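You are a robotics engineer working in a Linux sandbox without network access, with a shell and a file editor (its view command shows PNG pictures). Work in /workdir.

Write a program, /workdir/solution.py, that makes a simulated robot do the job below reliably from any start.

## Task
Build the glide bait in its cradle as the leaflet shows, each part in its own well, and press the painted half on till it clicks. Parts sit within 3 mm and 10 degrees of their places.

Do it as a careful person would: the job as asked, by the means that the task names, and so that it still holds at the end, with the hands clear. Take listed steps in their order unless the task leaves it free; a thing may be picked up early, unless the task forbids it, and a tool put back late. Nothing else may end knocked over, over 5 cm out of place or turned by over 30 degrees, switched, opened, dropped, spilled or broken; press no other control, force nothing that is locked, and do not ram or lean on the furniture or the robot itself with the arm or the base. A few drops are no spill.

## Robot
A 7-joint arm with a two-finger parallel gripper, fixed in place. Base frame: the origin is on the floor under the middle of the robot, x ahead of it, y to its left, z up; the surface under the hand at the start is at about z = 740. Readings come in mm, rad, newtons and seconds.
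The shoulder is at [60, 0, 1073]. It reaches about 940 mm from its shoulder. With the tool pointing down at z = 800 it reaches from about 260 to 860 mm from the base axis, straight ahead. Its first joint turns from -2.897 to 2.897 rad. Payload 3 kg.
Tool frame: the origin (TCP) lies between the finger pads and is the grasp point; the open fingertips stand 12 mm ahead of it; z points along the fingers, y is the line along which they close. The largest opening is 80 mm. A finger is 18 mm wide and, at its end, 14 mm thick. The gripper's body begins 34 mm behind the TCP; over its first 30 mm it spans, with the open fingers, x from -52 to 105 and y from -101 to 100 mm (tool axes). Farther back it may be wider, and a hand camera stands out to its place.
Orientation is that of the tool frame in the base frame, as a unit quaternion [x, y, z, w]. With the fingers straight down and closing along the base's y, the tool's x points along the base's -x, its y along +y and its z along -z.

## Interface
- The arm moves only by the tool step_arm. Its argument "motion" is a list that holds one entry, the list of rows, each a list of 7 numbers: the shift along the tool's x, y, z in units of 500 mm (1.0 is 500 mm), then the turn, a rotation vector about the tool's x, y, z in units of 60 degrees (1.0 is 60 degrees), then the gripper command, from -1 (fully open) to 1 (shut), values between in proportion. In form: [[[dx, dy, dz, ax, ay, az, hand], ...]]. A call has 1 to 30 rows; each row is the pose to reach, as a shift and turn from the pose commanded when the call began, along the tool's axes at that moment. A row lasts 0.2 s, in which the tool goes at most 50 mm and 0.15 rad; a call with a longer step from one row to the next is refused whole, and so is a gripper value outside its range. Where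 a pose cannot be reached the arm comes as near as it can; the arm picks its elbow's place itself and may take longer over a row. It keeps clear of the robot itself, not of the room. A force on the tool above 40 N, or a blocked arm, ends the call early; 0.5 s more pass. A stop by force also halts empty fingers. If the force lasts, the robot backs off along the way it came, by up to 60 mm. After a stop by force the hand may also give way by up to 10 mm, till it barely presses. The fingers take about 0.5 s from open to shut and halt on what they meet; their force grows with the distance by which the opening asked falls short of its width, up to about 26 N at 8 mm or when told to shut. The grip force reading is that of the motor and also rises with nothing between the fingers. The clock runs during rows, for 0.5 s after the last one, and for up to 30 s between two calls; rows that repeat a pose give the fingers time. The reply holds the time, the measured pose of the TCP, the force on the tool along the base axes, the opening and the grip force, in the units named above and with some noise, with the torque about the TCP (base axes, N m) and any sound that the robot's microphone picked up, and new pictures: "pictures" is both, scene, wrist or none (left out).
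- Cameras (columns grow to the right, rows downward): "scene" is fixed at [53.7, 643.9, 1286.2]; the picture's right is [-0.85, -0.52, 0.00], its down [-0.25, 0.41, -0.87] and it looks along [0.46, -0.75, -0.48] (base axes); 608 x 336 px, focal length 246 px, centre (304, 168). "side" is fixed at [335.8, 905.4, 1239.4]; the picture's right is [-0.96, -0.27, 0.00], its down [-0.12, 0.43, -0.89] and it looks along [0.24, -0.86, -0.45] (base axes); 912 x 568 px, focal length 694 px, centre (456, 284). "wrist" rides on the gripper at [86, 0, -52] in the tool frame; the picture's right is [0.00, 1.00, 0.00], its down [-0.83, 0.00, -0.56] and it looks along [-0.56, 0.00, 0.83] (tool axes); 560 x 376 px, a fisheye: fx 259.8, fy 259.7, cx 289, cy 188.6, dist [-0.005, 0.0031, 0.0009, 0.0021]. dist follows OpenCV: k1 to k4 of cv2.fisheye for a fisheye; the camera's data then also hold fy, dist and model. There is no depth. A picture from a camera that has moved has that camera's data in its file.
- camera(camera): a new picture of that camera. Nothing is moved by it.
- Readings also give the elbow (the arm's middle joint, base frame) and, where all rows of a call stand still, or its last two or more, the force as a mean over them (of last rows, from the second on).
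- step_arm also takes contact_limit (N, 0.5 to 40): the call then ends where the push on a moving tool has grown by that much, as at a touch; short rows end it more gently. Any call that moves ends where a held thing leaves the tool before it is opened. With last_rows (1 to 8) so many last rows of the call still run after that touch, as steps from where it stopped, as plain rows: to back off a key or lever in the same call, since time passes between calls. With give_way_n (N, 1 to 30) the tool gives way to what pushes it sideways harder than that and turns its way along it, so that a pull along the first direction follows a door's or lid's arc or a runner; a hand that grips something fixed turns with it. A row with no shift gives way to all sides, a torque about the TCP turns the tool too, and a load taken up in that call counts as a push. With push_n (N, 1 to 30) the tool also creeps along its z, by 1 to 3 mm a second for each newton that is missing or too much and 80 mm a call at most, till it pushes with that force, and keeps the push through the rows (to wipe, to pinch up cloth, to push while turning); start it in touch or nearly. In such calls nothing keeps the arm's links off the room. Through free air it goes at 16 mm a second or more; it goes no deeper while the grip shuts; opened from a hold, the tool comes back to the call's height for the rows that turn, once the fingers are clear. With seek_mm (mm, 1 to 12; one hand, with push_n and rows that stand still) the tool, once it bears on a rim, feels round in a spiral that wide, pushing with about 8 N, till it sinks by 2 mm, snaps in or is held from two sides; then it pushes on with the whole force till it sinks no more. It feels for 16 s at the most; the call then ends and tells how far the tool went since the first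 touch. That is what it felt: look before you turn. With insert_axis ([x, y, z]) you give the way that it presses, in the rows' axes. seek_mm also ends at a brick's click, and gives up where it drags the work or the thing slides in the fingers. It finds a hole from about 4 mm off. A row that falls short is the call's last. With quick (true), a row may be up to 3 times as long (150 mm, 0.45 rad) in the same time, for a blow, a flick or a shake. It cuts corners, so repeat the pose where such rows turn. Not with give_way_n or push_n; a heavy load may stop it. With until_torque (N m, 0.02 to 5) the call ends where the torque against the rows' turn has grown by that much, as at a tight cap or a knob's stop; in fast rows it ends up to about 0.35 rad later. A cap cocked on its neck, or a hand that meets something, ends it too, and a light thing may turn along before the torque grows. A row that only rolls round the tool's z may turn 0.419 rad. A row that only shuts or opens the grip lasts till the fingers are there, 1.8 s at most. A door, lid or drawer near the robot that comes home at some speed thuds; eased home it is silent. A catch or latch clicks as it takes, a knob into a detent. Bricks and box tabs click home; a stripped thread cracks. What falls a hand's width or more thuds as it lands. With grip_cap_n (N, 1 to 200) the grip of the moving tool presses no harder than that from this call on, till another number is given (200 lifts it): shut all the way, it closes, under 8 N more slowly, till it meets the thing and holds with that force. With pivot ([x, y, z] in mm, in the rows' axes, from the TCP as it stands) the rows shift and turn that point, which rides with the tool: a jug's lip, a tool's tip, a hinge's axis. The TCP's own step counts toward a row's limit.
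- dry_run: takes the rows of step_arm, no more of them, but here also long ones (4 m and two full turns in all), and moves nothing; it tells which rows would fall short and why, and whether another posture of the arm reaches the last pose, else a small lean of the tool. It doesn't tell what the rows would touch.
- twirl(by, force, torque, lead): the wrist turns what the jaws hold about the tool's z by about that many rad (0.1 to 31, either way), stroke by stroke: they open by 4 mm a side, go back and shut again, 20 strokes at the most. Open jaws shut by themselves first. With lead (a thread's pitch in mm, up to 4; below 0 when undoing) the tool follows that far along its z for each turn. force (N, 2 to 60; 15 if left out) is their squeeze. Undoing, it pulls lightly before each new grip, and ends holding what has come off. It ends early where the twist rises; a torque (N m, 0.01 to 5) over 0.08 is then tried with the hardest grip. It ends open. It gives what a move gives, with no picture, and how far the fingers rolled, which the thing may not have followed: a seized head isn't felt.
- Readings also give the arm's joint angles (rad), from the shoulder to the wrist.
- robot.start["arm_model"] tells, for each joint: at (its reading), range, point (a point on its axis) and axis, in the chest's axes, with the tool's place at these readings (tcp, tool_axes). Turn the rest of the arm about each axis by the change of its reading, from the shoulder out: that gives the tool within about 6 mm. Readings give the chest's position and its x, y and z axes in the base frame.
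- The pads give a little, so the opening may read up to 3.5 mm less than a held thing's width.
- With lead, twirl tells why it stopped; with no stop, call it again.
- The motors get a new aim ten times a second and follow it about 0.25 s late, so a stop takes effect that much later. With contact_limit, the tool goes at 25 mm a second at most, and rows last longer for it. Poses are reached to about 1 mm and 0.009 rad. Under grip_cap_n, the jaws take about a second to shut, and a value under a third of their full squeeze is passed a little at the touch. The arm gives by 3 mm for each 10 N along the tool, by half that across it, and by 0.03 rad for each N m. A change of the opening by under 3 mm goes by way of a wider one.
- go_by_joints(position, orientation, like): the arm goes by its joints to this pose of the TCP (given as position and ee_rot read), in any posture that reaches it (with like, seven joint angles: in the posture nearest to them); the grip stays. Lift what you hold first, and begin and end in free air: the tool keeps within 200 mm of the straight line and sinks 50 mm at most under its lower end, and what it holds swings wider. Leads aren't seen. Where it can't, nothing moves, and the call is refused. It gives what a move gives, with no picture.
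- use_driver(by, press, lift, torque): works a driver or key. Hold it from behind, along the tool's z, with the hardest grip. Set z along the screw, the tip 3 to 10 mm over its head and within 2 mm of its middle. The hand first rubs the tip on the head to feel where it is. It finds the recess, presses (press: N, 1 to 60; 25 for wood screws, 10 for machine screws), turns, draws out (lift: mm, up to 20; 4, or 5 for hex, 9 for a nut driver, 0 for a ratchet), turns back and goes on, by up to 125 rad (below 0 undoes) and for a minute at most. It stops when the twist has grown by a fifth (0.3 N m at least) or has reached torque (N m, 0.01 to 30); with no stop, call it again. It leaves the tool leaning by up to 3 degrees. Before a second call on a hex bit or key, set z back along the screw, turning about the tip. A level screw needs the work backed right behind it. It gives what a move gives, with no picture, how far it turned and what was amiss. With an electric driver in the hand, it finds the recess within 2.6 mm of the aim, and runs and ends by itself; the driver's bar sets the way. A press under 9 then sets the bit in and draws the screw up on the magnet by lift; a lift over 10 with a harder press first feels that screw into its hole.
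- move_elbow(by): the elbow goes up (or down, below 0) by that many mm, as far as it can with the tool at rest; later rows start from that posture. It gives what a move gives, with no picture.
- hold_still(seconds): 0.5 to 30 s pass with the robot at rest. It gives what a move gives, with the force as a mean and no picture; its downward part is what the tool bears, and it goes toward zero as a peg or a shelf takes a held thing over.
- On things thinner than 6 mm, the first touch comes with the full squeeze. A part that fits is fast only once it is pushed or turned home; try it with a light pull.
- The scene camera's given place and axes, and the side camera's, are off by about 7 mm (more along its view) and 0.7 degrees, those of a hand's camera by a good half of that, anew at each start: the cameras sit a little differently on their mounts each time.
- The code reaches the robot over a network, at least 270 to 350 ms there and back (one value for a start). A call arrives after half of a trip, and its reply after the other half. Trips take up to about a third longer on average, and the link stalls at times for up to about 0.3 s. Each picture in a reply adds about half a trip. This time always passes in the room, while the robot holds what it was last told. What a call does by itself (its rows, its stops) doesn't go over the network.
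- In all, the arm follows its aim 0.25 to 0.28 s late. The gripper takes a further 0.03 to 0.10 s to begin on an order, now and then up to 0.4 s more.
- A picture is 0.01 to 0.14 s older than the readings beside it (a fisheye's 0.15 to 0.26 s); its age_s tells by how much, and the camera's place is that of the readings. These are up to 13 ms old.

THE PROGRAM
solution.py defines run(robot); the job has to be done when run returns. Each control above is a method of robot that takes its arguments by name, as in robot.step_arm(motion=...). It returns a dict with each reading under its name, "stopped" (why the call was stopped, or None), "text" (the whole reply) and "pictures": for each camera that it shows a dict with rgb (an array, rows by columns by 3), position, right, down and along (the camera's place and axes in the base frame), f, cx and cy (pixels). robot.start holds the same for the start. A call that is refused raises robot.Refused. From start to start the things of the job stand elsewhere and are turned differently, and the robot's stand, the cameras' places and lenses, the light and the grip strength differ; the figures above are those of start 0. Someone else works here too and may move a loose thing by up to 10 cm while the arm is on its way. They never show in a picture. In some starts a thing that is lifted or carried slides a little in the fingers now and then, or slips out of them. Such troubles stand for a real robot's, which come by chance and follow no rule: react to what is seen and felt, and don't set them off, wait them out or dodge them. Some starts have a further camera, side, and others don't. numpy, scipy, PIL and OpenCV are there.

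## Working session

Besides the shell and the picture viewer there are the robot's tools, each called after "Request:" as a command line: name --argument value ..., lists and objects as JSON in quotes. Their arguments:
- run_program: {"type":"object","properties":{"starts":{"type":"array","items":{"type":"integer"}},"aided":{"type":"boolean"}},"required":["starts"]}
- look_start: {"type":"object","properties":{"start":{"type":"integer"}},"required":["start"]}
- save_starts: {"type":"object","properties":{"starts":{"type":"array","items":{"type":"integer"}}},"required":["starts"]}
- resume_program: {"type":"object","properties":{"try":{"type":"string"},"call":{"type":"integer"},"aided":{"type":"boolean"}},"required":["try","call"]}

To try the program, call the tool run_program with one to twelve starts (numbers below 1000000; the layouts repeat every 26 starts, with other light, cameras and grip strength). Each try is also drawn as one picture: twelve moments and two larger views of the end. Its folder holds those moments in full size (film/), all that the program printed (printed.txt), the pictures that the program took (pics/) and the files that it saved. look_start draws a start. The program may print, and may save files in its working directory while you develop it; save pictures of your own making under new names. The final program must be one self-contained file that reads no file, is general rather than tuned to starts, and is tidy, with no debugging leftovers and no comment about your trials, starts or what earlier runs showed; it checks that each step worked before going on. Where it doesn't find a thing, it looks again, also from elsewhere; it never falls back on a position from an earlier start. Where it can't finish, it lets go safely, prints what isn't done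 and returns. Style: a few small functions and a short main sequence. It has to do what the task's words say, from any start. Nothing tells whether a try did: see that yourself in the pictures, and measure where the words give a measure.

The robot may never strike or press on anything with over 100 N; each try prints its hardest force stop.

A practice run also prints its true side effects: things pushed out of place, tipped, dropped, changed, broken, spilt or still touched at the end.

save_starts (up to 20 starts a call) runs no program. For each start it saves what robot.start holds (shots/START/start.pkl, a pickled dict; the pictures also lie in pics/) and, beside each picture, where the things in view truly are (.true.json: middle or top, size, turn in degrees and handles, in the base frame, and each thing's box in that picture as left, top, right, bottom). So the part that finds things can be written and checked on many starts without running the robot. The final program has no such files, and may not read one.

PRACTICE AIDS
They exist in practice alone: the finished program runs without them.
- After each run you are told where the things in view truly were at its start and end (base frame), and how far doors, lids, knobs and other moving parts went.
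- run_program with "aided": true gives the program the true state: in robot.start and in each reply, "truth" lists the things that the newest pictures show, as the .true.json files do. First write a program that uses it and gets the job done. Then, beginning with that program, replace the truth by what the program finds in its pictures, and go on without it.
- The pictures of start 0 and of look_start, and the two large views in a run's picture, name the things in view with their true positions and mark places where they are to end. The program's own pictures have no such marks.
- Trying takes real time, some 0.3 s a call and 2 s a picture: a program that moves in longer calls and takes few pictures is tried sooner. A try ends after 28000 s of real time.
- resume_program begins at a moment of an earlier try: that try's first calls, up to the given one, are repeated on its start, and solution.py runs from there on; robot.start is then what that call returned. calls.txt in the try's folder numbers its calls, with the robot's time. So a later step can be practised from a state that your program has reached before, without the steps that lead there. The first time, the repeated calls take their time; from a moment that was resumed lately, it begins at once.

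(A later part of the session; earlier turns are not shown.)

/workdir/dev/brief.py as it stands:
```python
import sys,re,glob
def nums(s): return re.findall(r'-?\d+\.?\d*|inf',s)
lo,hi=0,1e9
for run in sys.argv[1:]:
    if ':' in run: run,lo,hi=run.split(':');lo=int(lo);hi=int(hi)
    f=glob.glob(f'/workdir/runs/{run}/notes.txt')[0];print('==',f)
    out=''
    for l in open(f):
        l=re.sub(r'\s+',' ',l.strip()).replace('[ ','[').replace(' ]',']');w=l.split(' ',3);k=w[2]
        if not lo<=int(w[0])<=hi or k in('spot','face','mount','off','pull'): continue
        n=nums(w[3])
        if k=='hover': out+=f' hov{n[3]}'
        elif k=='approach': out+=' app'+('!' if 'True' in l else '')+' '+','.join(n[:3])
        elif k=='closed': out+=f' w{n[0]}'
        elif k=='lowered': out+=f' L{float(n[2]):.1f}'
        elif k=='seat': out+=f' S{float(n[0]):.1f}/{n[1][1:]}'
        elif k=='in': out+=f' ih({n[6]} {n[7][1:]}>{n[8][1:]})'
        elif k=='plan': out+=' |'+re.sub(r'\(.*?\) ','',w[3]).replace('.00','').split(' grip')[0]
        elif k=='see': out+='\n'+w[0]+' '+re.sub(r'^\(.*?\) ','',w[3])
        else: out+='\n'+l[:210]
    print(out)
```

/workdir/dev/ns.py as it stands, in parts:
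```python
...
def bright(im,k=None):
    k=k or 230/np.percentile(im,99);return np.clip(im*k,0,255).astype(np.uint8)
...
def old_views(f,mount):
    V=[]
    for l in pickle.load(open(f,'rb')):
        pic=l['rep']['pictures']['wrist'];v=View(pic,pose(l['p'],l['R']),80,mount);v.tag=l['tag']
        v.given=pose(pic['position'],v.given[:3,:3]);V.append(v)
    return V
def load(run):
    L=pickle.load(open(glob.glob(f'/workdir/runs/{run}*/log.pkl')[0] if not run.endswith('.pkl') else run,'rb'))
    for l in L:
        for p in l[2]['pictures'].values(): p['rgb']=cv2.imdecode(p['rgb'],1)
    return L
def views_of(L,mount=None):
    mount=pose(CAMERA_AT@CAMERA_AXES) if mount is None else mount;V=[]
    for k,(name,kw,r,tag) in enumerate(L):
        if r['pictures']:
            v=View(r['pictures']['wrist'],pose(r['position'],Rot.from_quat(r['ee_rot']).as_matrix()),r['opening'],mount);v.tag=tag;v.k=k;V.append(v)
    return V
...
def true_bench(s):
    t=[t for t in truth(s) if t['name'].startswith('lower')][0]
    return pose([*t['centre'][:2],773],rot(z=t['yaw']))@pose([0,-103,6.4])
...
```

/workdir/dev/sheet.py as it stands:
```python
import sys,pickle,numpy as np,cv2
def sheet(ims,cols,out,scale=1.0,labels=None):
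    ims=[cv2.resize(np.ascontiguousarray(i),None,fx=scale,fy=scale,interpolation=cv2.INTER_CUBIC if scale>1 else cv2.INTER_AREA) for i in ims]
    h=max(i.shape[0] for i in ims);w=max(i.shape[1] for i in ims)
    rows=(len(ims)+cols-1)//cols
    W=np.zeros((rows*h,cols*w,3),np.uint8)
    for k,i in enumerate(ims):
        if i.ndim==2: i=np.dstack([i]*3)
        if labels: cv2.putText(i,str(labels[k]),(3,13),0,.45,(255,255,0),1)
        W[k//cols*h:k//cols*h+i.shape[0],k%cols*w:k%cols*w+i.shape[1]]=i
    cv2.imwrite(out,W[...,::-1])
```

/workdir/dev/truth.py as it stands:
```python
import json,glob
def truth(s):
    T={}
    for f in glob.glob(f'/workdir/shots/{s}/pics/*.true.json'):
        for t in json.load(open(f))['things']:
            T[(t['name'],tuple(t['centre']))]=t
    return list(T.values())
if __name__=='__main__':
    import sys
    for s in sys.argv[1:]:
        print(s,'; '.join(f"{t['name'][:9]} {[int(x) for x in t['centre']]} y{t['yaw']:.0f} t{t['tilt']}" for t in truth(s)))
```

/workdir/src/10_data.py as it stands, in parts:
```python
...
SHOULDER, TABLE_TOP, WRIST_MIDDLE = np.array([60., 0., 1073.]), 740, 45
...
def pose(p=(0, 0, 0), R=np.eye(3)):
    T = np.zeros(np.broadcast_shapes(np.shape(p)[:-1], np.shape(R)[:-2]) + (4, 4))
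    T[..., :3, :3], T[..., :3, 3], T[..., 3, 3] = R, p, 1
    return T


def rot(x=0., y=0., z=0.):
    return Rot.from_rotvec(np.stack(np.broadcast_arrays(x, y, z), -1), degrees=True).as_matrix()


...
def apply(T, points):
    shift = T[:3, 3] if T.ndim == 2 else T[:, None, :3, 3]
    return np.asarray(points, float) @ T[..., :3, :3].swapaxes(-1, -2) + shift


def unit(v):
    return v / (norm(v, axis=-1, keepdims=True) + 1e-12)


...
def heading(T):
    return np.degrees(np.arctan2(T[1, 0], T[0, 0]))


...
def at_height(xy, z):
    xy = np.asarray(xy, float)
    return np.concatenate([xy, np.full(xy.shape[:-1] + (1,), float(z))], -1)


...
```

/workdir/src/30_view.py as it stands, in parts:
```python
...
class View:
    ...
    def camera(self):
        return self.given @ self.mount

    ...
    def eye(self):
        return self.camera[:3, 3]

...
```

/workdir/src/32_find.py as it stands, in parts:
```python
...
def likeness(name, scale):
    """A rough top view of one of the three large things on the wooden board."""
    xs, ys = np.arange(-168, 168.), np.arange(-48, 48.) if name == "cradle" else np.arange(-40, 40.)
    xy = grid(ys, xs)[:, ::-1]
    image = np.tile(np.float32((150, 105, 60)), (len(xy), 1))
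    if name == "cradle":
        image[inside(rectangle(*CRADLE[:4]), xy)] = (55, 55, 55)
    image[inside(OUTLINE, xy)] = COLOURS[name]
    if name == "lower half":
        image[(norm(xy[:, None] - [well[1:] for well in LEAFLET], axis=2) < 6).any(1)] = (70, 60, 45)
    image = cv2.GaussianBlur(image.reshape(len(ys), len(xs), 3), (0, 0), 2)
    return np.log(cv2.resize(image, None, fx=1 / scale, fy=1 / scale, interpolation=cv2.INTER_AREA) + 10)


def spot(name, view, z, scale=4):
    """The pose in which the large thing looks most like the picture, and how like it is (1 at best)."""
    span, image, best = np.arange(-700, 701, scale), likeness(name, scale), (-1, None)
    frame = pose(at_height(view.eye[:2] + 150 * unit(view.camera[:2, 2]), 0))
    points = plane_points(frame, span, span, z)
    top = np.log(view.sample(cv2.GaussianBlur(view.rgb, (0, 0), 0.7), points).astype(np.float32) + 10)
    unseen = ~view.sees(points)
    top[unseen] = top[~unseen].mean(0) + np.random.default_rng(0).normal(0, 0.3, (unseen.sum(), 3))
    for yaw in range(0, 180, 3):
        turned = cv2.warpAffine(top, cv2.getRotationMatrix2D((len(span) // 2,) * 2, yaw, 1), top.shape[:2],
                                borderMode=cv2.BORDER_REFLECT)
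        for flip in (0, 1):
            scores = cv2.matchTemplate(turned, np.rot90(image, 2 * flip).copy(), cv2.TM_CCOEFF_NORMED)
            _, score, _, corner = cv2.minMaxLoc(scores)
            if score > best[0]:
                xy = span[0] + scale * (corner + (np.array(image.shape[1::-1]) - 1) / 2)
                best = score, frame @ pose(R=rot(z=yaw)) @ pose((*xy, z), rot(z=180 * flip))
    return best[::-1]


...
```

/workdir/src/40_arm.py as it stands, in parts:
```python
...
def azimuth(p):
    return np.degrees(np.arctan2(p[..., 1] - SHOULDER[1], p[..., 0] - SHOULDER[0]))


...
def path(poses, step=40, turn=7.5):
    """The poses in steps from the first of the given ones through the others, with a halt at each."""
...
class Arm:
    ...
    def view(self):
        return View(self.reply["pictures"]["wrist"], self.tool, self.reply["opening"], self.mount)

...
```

View /workdir/runs/023_start50/film.png

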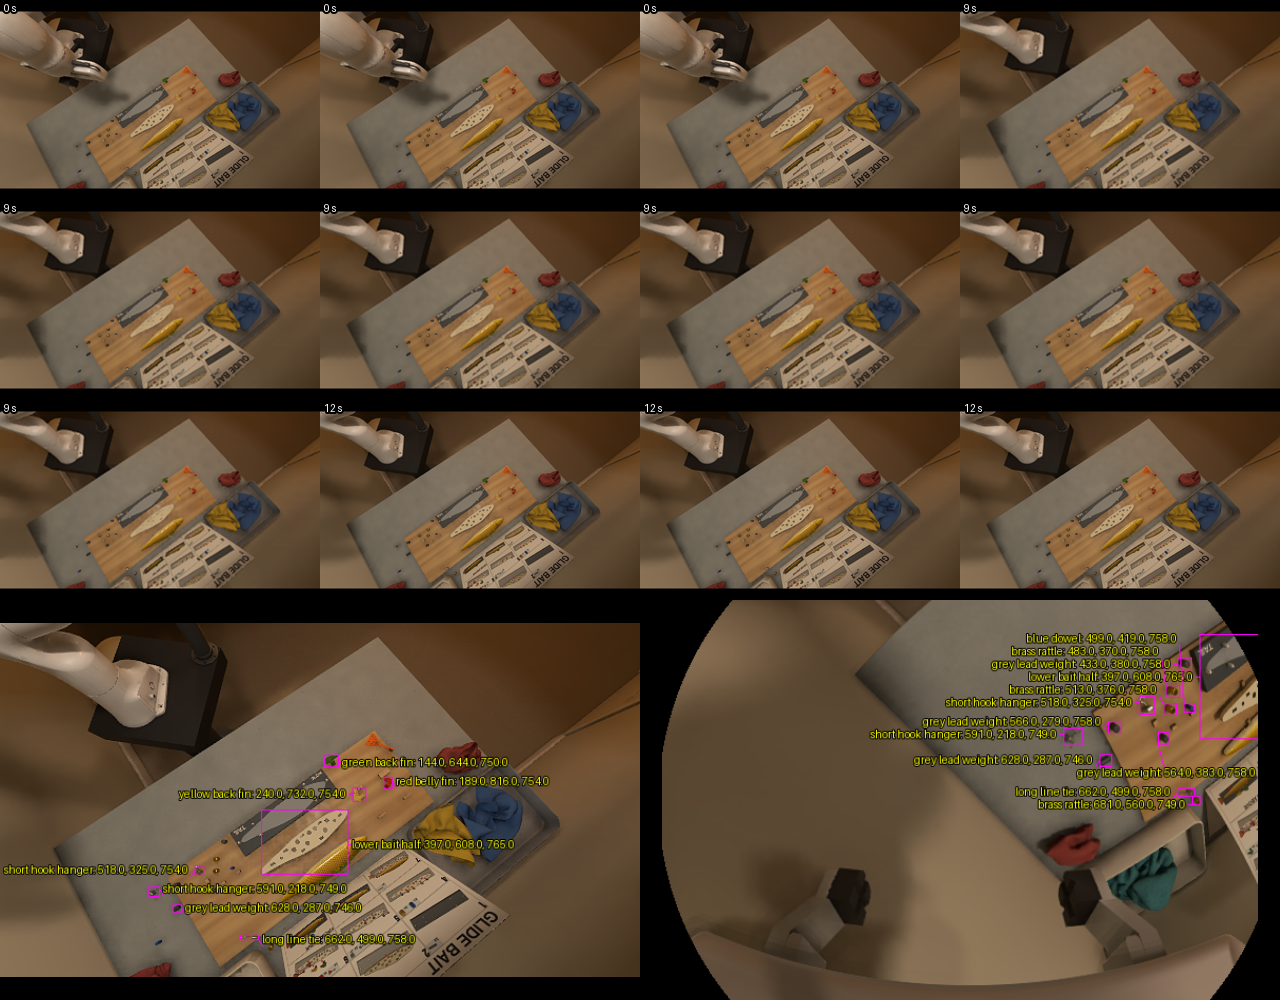

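```bash
cd /workdir; grep -h " spot " runs/0{19,20,21,22,23}*/notes.txt | awk '{print $4, $NF}' | sort | awk '{a[$1]=a[$1]" "$2} END{for(k in a) print k, a[k]}'; cat > /tmp/f5.py <<'E'
exec(open('/workdir/dev/ns.py').read())
L=load('023_start50')
B=true_bench(50) if os.path.exists('/workdir/shots/50') else true_bench(24)
for l in L: print(l[2]['position'],apply(inv(B),l[2]['position']),l[2]['ft_force'],l[2]['stopped'])
V=views_of(L);cv2.imwrite('/tmp/a.png',np.hstack([bright(v.rgb) for v in V[1:3]])[...,::-1])
for s in range(26):
    B=true_bench(s) if s!=1 else true_bench(4);st=pickle.load(open(f'/workdir/shots/{s}/start.pkl','rb'))
    print(s,B[:2,3],'%.0f az %.0f'%(heading(B),azimuth(B[:3,3])),'start',np.array(st['position']),[apply(inv(B),SHOULDER*(1,1,0)+rot(z=t)@(516,0,1020))[:2].round().tolist() for t in (22,-8,52)])
E
python3 /tmp/f5.py
```

```text
cradle  0.48 0.50 0.52 0.52 0.53 0.53 0.54 0.54 0.55 0.59 0.61 0.62 0.68 0.70 0.70 0.72 0.72 0.73 0.74
lower  0.61 0.63 0.66 0.69 0.70 0.70 0.70 0.70 0.71 0.71 0.72 0.72 0.72 0.73 0.73 0.73 0.74 0.75 0.75
painted  0.60 0.61 0.62 0.63 0.63 0.63 0.64 0.65 0.65 0.66 0.66
[279.8, 350.8, 1019.8] [  98.99 -161.74  240.4 ] [-0.2, 0.9, -0.4] None
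[536.9, 193.1, 1020.1] [392.3  -91.45 240.7 ] [-0.5, 0.1, -0.9] None
[554.1, 52.1, 1018.7] [ 504.17 -178.99  239.3 ] [-2.8, 5.4, 0.0] stopped in row 6: the force on the tool passed its limit at 42 N (the readings are from after the stop); the commanded pose is now the measured one
[554.2, 52.2, 1018.7] [ 504.17 -178.85  239.3 ] [-2.8, 5.2, -0.3] None
[554.3, 52.6, 1067.1] [ 503.96 -178.5   287.7 ] [-3.0, 4.2, -3.0] None
0 [558.  49.] -90 az 6 start [ 318.5 -260.7 1072.6] [[-144.0, -20.0], [121.0, 13.0], [-358.0, -180.0]]
1 [558. 199.] -90 az 22 start [ 397.8  101.3 1061.9] [[6.0, -20.0], [271.0, 13.0], [-208.0, -180.0]]
2 [395.17 464.17] -45 az 54 start [ 453.7  316.7 1037.6] [[293.0, -90.0], [503.0, -255.0], [28.0, -53.0]]
3 [558.  99.] -90 az 11 start [ 550.1  -27.6 1097.3] [[-94.0, -20.0], [171.0, 13.0], [-308.0, -180.0]]
4 [558. 199.] -90 az 22 start [ 403.9  387.7 1005.1] [[6.0, -20.0], [271.0, 13.0], [-208.0, -180.0]]
5 [558.  99.] -90 az 11 start [ 493.2  -18.6 1059.1] [[-94.0, -20.0], [171.0, 13.0], [-308.0, -180.0]]
6 [430.17 429.17] -45 az 49 start [ 126.7  518.  1063.6] [[243.0, -90.0], [454.0, -255.0], [-21.0, -53.0]]
7 [558.  99.] -90 az 11 start [ 372.2 -321.7 1074.3] [[-94.0, -20.0], [171.0, 13.0], [-308.0, -180.0]]
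8 [558. 199.] -90 az 22 start [ 406.4   -5.8 1024.1] [[6.0, -20.0], [271.0, 13.0], [-208.0, -180.0]]
9 [395.17 464.17] -45 az 54 start [ 179.8  433.1 1094.1] [[293.0, -90.0], [503.0, -255.0], [28.0, -53.0]]
10 [558. 149.] -90 az 17 start [ 432.1 -220.6 1017.6] [[-44.0, -20.0], [221.0, 13.0], [-258.0, -180.0]]
11 [430.17 429.17] -45 az 49 start [ 178.   342.2 1048.9] [[243.0, -90.0], [454.0, -255.0], [-21.0, -53.0]]
12 [430.17 429.17] -45 az 49 start [ 432.4  275.7 1014.3] [[243.0, -90.0], [454.0, -255.0], [-21.0, -53.0]]
13 [558.  -1.] -90 az -0 start [ 439.8  204.6 1083.2] [[-194.0, -20.0], [71.0, 13.0], [-408.0, -180.0]]
14 [558.  99.] -90 az 11 start [ 355.6 -313.3 1054.1] [[-94.0, -20.0], [171.0, 13.0], [-308.0, -180.0]]
15 [558. 199.] -90 az 22 start [ 334.8  418.4 1004.3] [[6.0, -20.0], [271.0, 13.0], [-208.0, -180.0]]
16 [360.17 500.17] -45 az 59 start [ 26.  473.6 993.6] [[343.0, -91.0], [554.0, -255.0], [79.0, -54.0]]
17 [608.  99.] -90 az 10 start [ 440.4  186.  1041. ] [[-94.0, -70.0], [171.0, -37.0], [-308.0, -230.0]]
18 [558.  49.] -90 az 6 start [ 457.2  198.7 1025.2] [[-144.0, -20.0], [121.0, 13.0], [-358.0, -180.0]]
19 [558. -51.] -90 az -6 start [ 430.3  155.9 1007.3] [[-244.0, -20.0], [21.0, 13.0], [-458.0, -180.0]]
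20 [558. 149.] -90 az 17 start [ 417.9  246.8 1012.7] [[-44.0, -20.0], [221.0, 13.0], [-258.0, -180.0]]
21 [360.17 500.17] -45 az 59 start [ 154.2  380.9 1035.2] [[343.0, -91.0], [554.0, -255.0], [79.0, -54.0]]
22 [558.  49.] -90 az 6 start [ 519.5 -129.7 1063.9] [[-144.0, -20.0], [121.0, 13.0], [-358.0, -180.0]]
23 [360.17 500.17] -45 az 59 start [ 478.     0.7 1053.3] [[343.0, -91.0], [554.0, -255.0], [79.0, -54.0]]
24 [324.17 535.17] -45 az 64 start [  31.9  462.9 1096.2] [[393.0, -90.0], [604.0, -255.0], [129.0, -53.0]]
25 [558. 149.] -90 az 17 start [ 349.7  382.7 1094.1] [[-44.0, -20.0], [221.0, 13.0], [-258.0, -180.0]]
```

View /tmp/a.png

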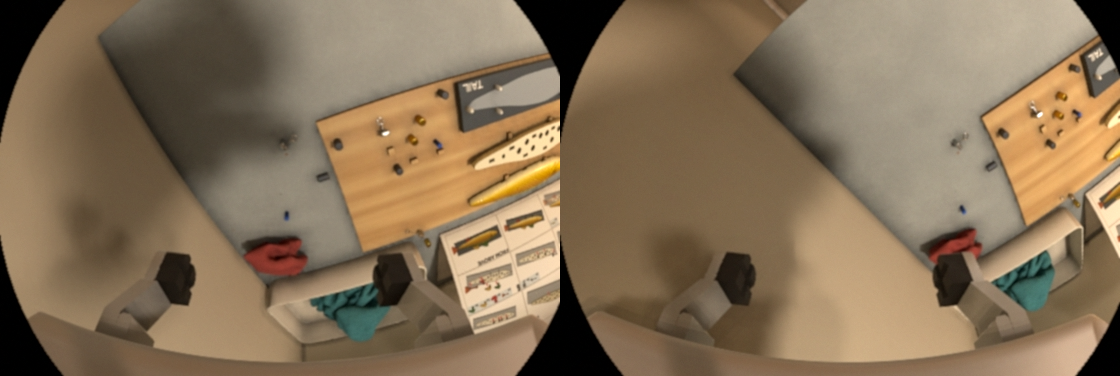

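```bash
cd /workdir; ls shots | sort -n | tr '\n' ' '; cat > /tmp/f6.py <<'E'
exec(open('/workdir/dev/ns.py').read())
class Fixed(View):
    def __init__(s,p):
        s.rgb=p['rgb'];s.p=p;s.mount=np.eye(4);s.given=pose(p['position'],Rot.from_matrix(np.array([p['right'],p['down'],p['along']]).T).as_matrix())
    def project(s,P):
        q=apply(inv(s.camera),P);return q[...,:2]/np.maximum(q[...,2:],1)*s.p['f']+(s.p['cx'],s.p['cy'])
    def sees(s,P): uv=s.project(P);return ((uv>0)&(uv<s.rgb.shape[1::-1])).all(-1)
src=open('/workdir/src/32_find.py').read().replace('frame = pose(at_height(view.eye[:2] + 150 * unit(view.camera[:2, 2]), 0))','frame = pose((400,200,0))');exec(src)
ims=[]
for s in sorted(map(int,os.listdir('/workdir/shots'))):
    st=pickle.load(open(f'/workdir/shots/{s}/start.pkl','rb'));B=true_bench(s) if s!=1 else true_bench(4)
    v=Fixed(st['pictures']['scene']);o=''
    for name,z in(('cradle',763),('lower half',773)):
        T,sc=spot(name,v,z);o+=' %s %.2f %s |'%(name,sc,apply(inv(B),T[:3,3])[:2].round())
    print(s,sorted(st['pictures']['scene']) if s==0 else '',o)
E
python3 /tmp/f6.py
```

```text
0 1 2 3 4 5 6 7 8 9 10 11 12 13 14 15 16 17 18 19 20 21 22 23 24 25 0 ['age_s', 'along', 'cx', 'cy', 'down', 'f', 'position', 'rgb', 'right']  cradle 0.65 [-5. 16.] | lower half 0.70 [  7. 120.] |
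1   cradle 0.81 [ 1. 12.] | lower half 0.78 [-51. 108.] |
2   cradle 0.74 [-4. 11.] | lower half 0.86 [ -4. 115.] |
3   cradle 0.68 [-3. -8.] | lower half 0.77 [ 5. 96.] |
4   cradle 0.69 [-7.  4.] | lower half 0.57 [ 510. -425.] |
5   cradle 0.69 [-11.   0.] | lower half 0.73 [ -3. 104.] |
6   cradle 0.84 [  7. -13.] | lower half 0.82 [ 3. 87.] |
7   cradle 0.83 [-11.   0.] | lower half 0.79 [ -3. 104.] |
8   cradle 0.67 [13. 12.] | lower half 0.71 [  9. 116.] |
9   cradle 0.87 [ 0. -5.] | lower half 0.81 [ 0. 95.] |
10   cradle 0.76 [-9.  4.] | lower half 0.80 [ -5. 112.] |
11   cradle 0.78 [19.  7.] | lower half 0.79 [ 23. 115.] |
12   cradle 0.80 [-5. -9.] | lower half 0.78 [-1. 95.] |
13   cradle 0.68 [-3. 16.] | lower half 0.69 [  5. 124.] |
14   cradle 0.75 [29. -8.] | lower half 0.80 [ 25. 100.] |
15   cradle 0.83 [ 1. -4.] | lower half 0.84 [  1. 100.] |
16   cradle 0.81 [ 10. -10.] | lower half 0.86 [10. 94.] |
17   cradle 0.65 [ 9. 14.] | lower half 0.68 [  5. 118.] |
18   cradle 0.66 [-33. -14.] | lower half 0.66 [-29.  88.] |
19   cradle 0.77 [11. -8.] | lower half 0.81 [ 3. 96.] |
20   cradle 0.68 [-1.  0.] | lower half 0.69 [  3. 104.] |
21   cradle 0.85 [-6. 10.] | lower half 0.78 [ -6. 110.] |
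22   cradle 0.71 [-1.  4.] | lower half 0.75 [  3. 112.] |
23   cradle 0.85 [ 2. -6.] | lower half 0.89 [ 2. 98.] |
24   cradle 0.83 [-15.   7.] | lower half 0.84 [-15. 111.] |
25   cradle 0.69 [3. 8.] | lower half 0.74 [  7. 112.] |
```

```bash
cd /workdir; python3 - <<'E'
s=open('/workdir/dev/brief.py').read()
s=s.replace("out+=f' ih({n[6]} {n[7][1:]}>{n[8][1:]})'","out+=(f' ih({n[0]} {n[1][1:]}>{n[2][1:]})' if float(n[2])-float(n[1])>.15 else '')")
s=s.replace("out+=' app'+('!' if 'True' in l else '')+' '+','.join(n[:3])","out+=(' app!'+','.join(n[:3]) if 'True' in l else '')")
s=s.replace("out+='\\n'+w[0]+' '+re.sub(r'^\\(.*?\\) ','',w[3])","out+='\\n'+w[0]+' '+re.sub(r' \\[[^\\[]*\\]$','',re.sub(r'^\\(.*?\\) ','',w[3])).replace('up [','u[')")
s=s.replace("out+='\\n'+l[:210]","out+='\\n'+(l[:170].replace('stopped in row','r').replace('; the commanded pose is now the measured one','') if k!='stock' else w[0]+' stock')")
open('/workdir/dev/brief.py','w').write(s)
E
python3 dev/brief.py 023_start29 023_start33
```

```text
== /workdir/runs/023_start29/notes.txt

10 t42 located lower half [0.7 107.4 -6.3] [0.05 0. 0.01] (0.99 0.24)
14 t60 located cradle [1.1 4.7 -0.9] [-1.5 0.1 -0.] (0.96 0.56)
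16 t66 half hover [0.13 -0.07 -0.01] 0.01 (0.95 1707.92) w56.50 L0.6
27 t95 located lower half [-0.38 0.62 0.58] [0.02 -0.01 0.03] (0.99 0.29)
33 t123 located painted half [-2.3 194.7 -22.4] [-0. -0. -0.25] (0.76 0.32 0.88 0.57 0.49 0.55 0.64 0.47 0.78 0.50 0.42 0.41)
54 stock
56 0.67 weight [287.5 48.4 -20.9] u[-0. 0. 1.] 0.82 |insert 0.40 12 20 lean 0 0 hov0.88 w10.80 L0.5 S0.6/.69
69 0.66 hanger [246.6 58.8 -27.3] u[0.97 -0.22 0.06] 0.30
71 0.65 weight [196.4 173.9 -20.8] u[0. -0.01 1.] 0.72 |insert 0.41 12 20 lean 0 0 hov0.87 w11.00
77 t272 TROUBLE weight r 20: the held thing left the tool [-41.1 -15.8 33.7]
81 3 weight [-41.5 -15.2 -7.2] u[0.02 0.17 0.99] 0.54
82 3 weight [-41.9 -17.4 -5.1] u[0.17 0.51 0.84] 0.57
83 3 weight [-42. -17.1 -5.6] u[0.05 -0.48 0.88] 0.55
103 stock
105 0.64 weight [-37.7 73. -20.6] u[-0.01 -0. 1.] 0.84 |insert 0.42 12 20 lean 0 0 hov0.79 w10.80 L0.5 S0.5/.73
118 0.64 weight [336.3 57.7 -21.2] u[0. 0. 1.] 0.82 |insert 0.41 12 20 lean 0 0 hov0.87 w11.00 L0.2 S0.9/.66
131 0.54 weight [406.6 1.7 -29.9] u[0. -0. 1.] 0.75 |insert 0.40 12 20 lean 0 0 hov0.82 w10.80
137 t510 TROUBLE weight r 10: the held thing left the tool [233.8 57.9 31.9]
159 stock
161 0.67 weight [356.2 18.2 -20.7] u[0. -0.01 1.] 0.72 |insert 0.40 12 20 lean 0 0 hov0.78 app!1.1,-0.5,6.8
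164 t595 TROUBLE weight the fingers met something on their way [355.8 19.4 0.4]
168 0.67 weight [356.3 18.3 -20.5] u[0. -0.01 1.] 0.71
170 0.67 weight [356.2 18.1 -20.5] u[0. 0. 1.] 0.74 |insert 0.51 12 20 lean 0 0 hov0.63 w10.90 L0.5 S1.0/.73
183 0.64 rattle [360.3 41.1 -20.9] u[0.01 0. 1.] 0.88 |insert 0.41 12 20 lean 0 0 hov0.92 w10.80 L0.1 S0.9/.83
196 0.64 rattle [290.3 109. -20.9] u[-0.01 -0.01 1.] 0.86 |insert 0.41 12 20 lean 0 0 hov0.88 w10.80 ih(-0.95 .61>.81) L0.7 S1.3/.76
209 0.63 rattle [-33.5 243.1 -29.6] u[0.01 -0.01 1.] 0.89 |insert 0.86 12 20 lean 5 5 hov0.71 w10.70 L1.2 S0.8/.81
223 0.49 dowel [181.4 -1.8 -20.9] u[0. -0. 1.] 0.92 |insert 0.44 8 16 lean 0 0 hov0.80 w6.50 L0.7 S0.8/.81
236 0.47 dowel [216.4 218. -20.5] u[0. 0. 1.] 0.91 |insert 0.69 8 16 lean 0 0 hov0.90 w6.50 L0.8 S1.7/.75
250 0.40 hanger [465. 22.1 -30.] u[0.01 0. 1.] 0.71 |insert 2.20 6 14 lean 0 0 hov0.76 w5.10 L0.0 S0.2/.73
263 0.27 tie [372.6 216.4 -26.4] u[0.28 -0.1 0.95] 0.61
266 0.26 weight [-435.1 155.6 -32.2] u[1. 0. 0.09] 0.27
268 0.22 tie [-238.1 384.2 -33.] u[0.27 0.31 0.91] 0.47
269 0.22 tie [-238.6 380.8 -35.2] u[0.15 0.3 0.94] 0.47
270 0.22 tie [-239. 353.4 -34.4] u[-0.18 -0.38 0.91] 0.48
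291 stock
293 0.39 hanger [337.9 10.3 -20.1] u[0. 0.41 0.91] 0.71 |insert 2.67 6 14 lean 22.97 0 hov0.80 w4.80 L0.3 S0.8/.77
307 0.39 tie [263.4 310.2 -29.6] u[0.12 -0.15 0.98] 0.44
308 0.39 tie [261.6 297.2 -29.3] u[0.23 -0.36 0.9] 0.46
309 0.39 tie [261.6 297.4 -29.1] u[0.23 -0.35 0.91] 0.45
313 0.27 weight [-440.2 160.5 -38.] u[0.96 -0.05 0.26] 0.39
314 0.27 weight [-440.2 162.4 -37.5] u[0.58 -0.76 0.29] 0.37
315 0.27 weight [-439.9 164.5 -37.2] u[0.94 0.02 -0.34] 0.30
318 0.24 tie [375.1 216.7 -22.6] u[0.41 -0.1 0.91] 0.78 |park 4.42 12 26 lean 24.66 18 hov0.56 w10.90 ih(-2.34 .36>.69) L5.0
330 2 tie [89.2 -160.8 -30.3] u[0.02 0.01 1.] 0.70 |insert 0.41 6 14 lean 0 0 hov0.72 w5.20 L6.9 L0.1 S0.4/.66
346 1.00 green fin [-389.3 100.4 -28.4] u[0.26 -0.24 0.93] 0.85 |insert 3.99 6 20 lean 9.23 6 hov0.86 w4.80 ih(1.20 .59>.76) L0.0 S0.2/.78
359 1.00 yellow fin [-348.4 23.7 -20.5] u[-0.04 -0.31 0.95] 0.90 |insert 2.15 6 14 lean 17.99 0 hov0.87 w4.90 L0.0 S0.5/.83
372 1.00 red fin [-193.3 3.5 -20.6] u[-0.01 0.32 0.95] 0.86 |insert 1.96 6 14 lean 18.86 0 hov0.81 w4.60
378 t1426 TROUBLE red fin r 19: the held thing left the tool [-5.3 71.4 49.]
400 stock
402 1.00 red fin [-18.5 100.4 -20.4] u[-0. 0.27 -0.96] 0.87 |park 1.41 12 20 lean 2.52 2.52 hov0.87 w11.10 L4.5
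415 2 red fin [0.6 -160.2 -29.1] u[0. 0.26 -0.96] 0.91 |park 8.37 12 20 lean 44.66 45 hov0.80 w10.80 L4.8
427 2 red fin [16.5 -151.1 -29.6] u[-0. 0.31 0.95] 0.90 |insert 1.67 6 14 lean 18.09 0 hov0.86 w5.30 L0.3 S0.1/.81
439 1.00 tail fin [-277.2 -53.5 -20.5] u[-0.12 -0. 0.99] 0.87 |insert 1.31 12 20 lean 7.48 0 hov0.89 w10.60 ih(-0.28 .49>.90) L8.5 ih(0.07 .58>.89) L0.6 S0.4/.78 S3.2/.84 S3.3/.84 S0.8/.76 S0.6/.73 S0.5/.76 S0.6/.69 S0.9/.77 S0.7/.77 S0.6/.74 S4.7/.88 S2.5/.87 S0.8/.74 S1.1/.60 S0.6/.59 S2.7/.73 S2.7/.73 S0.7/.70 S1.2/.73 S1.7/.75 S0.1/.78 S0.2/.85
473 t1712 located painted half [0.5 194.7 -22.4] [-0. -0. 0.45] (0.78 0.48 0.92 0.60 0.48 0.52 0.62 0.49 0.79 0.54 0.48 0.43) L-1.8
484 t1750 located painted half [-1.3 190.5 -22.4] [-0. -0. 0.56] (0.77 0.48 0.86 0.57 0.46 0.50 0.53 0.46 0.73 0.51 0.44 0.39)
486 t1761 half hover [1. -0.7 -0.] 0.04 (0.79 688.31) w56.70
489 t1768 TROUBLE painted half r 9: the held thing left the tool
496 t1792 located painted half [-6.7 190.8 -22.4] [-0. -0. 0.17] (0.76 0.48 0.83 0.58 0.43 0.46 0.55 0.46 0.72 0.50 0.40 0.39)
498 t1803 half hover [2. -0.8 -0.] 0.15 (0.80 688.71) w56.80 ih(-0.43 .53>.74) L4.7 ih(-0.00 .52>.74) L0.0
512 t1837 HEARD snap
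513 t1839 pressed (-15 -1 16.60) -0.46 (-6.70 -2.00 22.20) None
519 t1858 located painted half [0.74 -0.65 0.59] [0. -0. 0.05] (0.85 0.53 0.59 0.49 0.99 0.60 0.43 0.41 0.44 0.41 0.56 0.49)
== /workdir/runs/023_start33/notes.txt

10 t42 located lower half [3.8 109. -5.8] [0.09 -0.11 -0.02] (0.98 0.23)
14 t61 located cradle [4.1 6.5 -0.7] [-1.1 0.1 -0.1] (0.96 0.57)
16 t66 half hover [-0.07 0.06 -0.01] -0.03 (0.96 1643.96) w56.40 L0.5
27 t96 located lower half [-1. -0.1 0.8] [0.46 -0.09 -0.35] (0.99 0.29)
33 t124 located painted half [-3.2 195.3 -22.4] [-0. -0. 0.23] (0.78 0.39 0.87 0.57 0.54 0.56 0.66 0.45 0.78 0.55 0.38 0.41)
54 stock
56 0.64 weight [230.9 158.5 -20.8] u[0. -0. 1.] 0.83 |insert 0.42 12 20 lean 0 0 hov0.03
58 t212 TROUBLE weight it is not where it was [229.8 160.6 17.1]
62 0.64 weight [235.9 169.7 -25.1] u[1. 0. -0.01] 0.07
83 stock
85 0.66 weight [308.9 142.1 -21.] u[-0.01 -0.01 1.] 0.86 |insert 0.42 12 20 lean 0 0 hov0.85 w10.80 L0.7 S0.8/.63
98 0.66 weight [136.3 156.4 -20.5] u[-0. 0. 1.] 0.82 |insert 0.41 12 20 lean 0 0 hov0.81 w10.00 L0.6 S1.0/.74
110 0.64 weight [345.4 -22.7 -20.7] u[-0. 0. 1.] 0.82 |insert 0.41 12 20 lean 0 0 hov0.88 w10.10 ih(-0.71 .59>.79) L1.4 S0.6/.73
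123 0.51 dowel [269.9 158.5 -20.6] u[0. -0. 1.] 0.87
125 0.47 dowel [179.3 -35.1 -20.3] u[-0. -0. 1.] 0.95
127 0.45 weight [436.4 68. -29.8] u[-0. -0. 1.] 0.76 |insert 0.42 12 20 lean 0 0 hov0.81 w9.90 L8.4 L0.6 S0.8/.75
144 0.71 rattle [491.7 83.3 -30.1] u[0. -0.01 1.] 0.88 |insert 0.49 12 20 lean 0 0 hov0.89 w10.40 L0.5 S1.1/.87
158 0.67 rattle [427.1 180.4 -29.9] u[-0. -0.01 1.] 0.85 |insert 0.44 12 20 lean 0 0 hov0.91 w10.30 L0.2 S0.8/.81
171 0.65 rattle [297.3 -22.3 -21.] u[-0. 0. 1.] 0.86 |insert 0.42 12 20 lean 0 0 hov0.87 w10.80 ih(-0.81 .60>.85) L0.5 S0.7/.89
184 0.51 dowel [269.8 158.6 -20.8] u[-0.01 0. 1.] 0.88 |insert 0.41 8 16 lean 0 0 hov0.87 w6.70 L0.5 S0.7/.78
197 0.47 dowel [179.2 -35. -20.9] u[0. -0. 1.] 0.87 |insert 0.41 8 16 lean 0 0 hov0.87 w5.80 L0.5 S1.1/.68
209 0.43 hanger [236.8 -25.9 -21.] u[-0.01 0.4 0.92] 0.71 |insert 2.77 6 14 lean 22.97 0 hov0.76 w5.00 L0.6 S0.4/.73
222 0.32 tie [321.3 90. -21.] u[0. 0. 1.] 0.69
224 0.21 tie [370.7 -6.9 -33.8] u[0.05 0.04 1.] 0.46
225 0.21 tie [371.6 -40.5 -32.9] u[-0.05 0.99 -0.12] 0.42
226 0.21 tie [372.5 -9.1 -33.4] u[-0.05 -0.26 0.96] 0.39
247 stock
249 0.32 tie [321.5 90.1 -21.2] u[0. 0.01 1.] 0.72
252 0.19 tie [215.9 319.3 -31.3] u[0.25 0.11 0.96] 0.53
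254 0.19 tie [208.7 311.9 -35.6] u[-0.06 0.98 -0.19] 0.46
257 0.17 tie [261.5 348.5 -22.5] u[0.4 -0.15 0.91] 0.55
258 0.17 tie [255.6 373.5 -20.4] u[0.33 0.91 0.27] 0.56
261 0.17 hanger [-308.1 44.3 -20.7] u[-0. 0. 1.] 0.55
262 0.17 hanger [-308.2 44.3 -20.9] u[0.01 -0.01 1.] 0.56
263 0.17 hanger [-308.2 44.3 -21.] u[0.01 -0.01 1.] 0.56
266 0.16 tie [-598.2 140. -35.4] u[0.22 0.97 -0.01] 0.28
269 0.15 tie [213.1 311. -36.1] u[-0.2 0.28 0.94] 0.47
271 0.14 hanger [371.1 -43.4 -35.] u[0.98 -0.07 0.18] 0.43
274 0.13 weight [-478.8 200.2 -29.3] u[0.07 0.51 0.85] 0.49
276 0.11 hanger [246.8 68.2 -20.8] u[-0.02 0. 1.] 0.68 |insert 2.18 6 14 lean 0 0 hov0.71 w4.50 L0.1 S1.6/.72
289 0.32 tie [321.2 90. -21.1] u[-0.01 -0.01 1.] 0.70 |insert 0.45 6 14 lean 0 0 hov0.71 w5.10 L1.3 S0.7/.63
302 1.00 green fin [-307.9 44.5 -21.] u[0.01 -0.03 1.] 0.83 |insert 1.35 6 14 lean 0 0 hov0.80 w4.80 L0.4 S0.8/.66
315 1.00 yellow fin [-208.8 220.5 -21.6] u[-0.06 -0.61 0.79] 0.89 |park 4.48 12 20 lean 3.90 30 hov0.82 w10.80 L4.5
328 2 yellow fin [-88.1 -158.5 -30.5] u[-0.02 -0.33 0.94] 0.86 |insert 1.93 6 14 lean 19.29 0 hov0.87 w4.80 L-0.7 S0.5/.80
340 1.00 red fin [-251.4 -3.8 -20.2] u[-0. 0.34 0.94] 0.85 |insert 1.74 6 14 lean 20.02 0 hov0.83 w4.80 ih(1.40 .70>.91) L-0.0 S1.2/.84
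353 1.00 tail fin [-359.1 206.4 -20.1] u[-0.24 0.02 0.97] 0.92 |insert 6.15 12 24 lean 17.50 18 hov0.79 w10.80 ih(-0.42 .56>.90) L0.9 S6.9/.78 S3.9/.87 S2.8/.87 S1.9/.87 S0.3/.75 S0.2/.73 S0.4/.74 S0.3/.74 S1.0/.77 S0.8/.77 S1.2/.73 S5.0/.91 S5.1/.91 S0.7/.78 S0.9/.70 S-0.0/.59 S0.4/.59 S0.4/.64 S0.7/.73 S1.6/.72 S0.1/.79 S2.3/.85
415 t1487 located painted half [-1.4 195.1 -22.4] [-0. -0. 0.33] (0.78 0.48 0.91 0.62 0.56 0.54 0.65 0.51 0.81 0.55 0.50 0.43) L-0.9
426 t1527 located painted half [-3.1 190.2 -22.4] [-0. -0. -0.05] (0.77 0.48 0.88 0.58 0.56 0.54 0.61 0.51 0.77 0.53 0.49 0.45)
428 t1537 half hover [2. -0.7 -0.] 0.09 (0.80 660.39) w56.40 ih(-0.41 .48>.76) L4.1 L-0.4
442 t1571 HEARD snap
443 t1574 pressed (-15 -1 16.60) -0.66 (0.20 0.10 -0.50) r 5: the force on the tool changed by as much as was asked; the commanded pose now lies on the row's
449 t1592 located painted half [0.8 -0.06 0.59] [0. -0. -0.24] (0.86 0.49 0.60 0.49 0.98 0.62 0.45 0.47 0.48 0.42 0.59 0.49)
```

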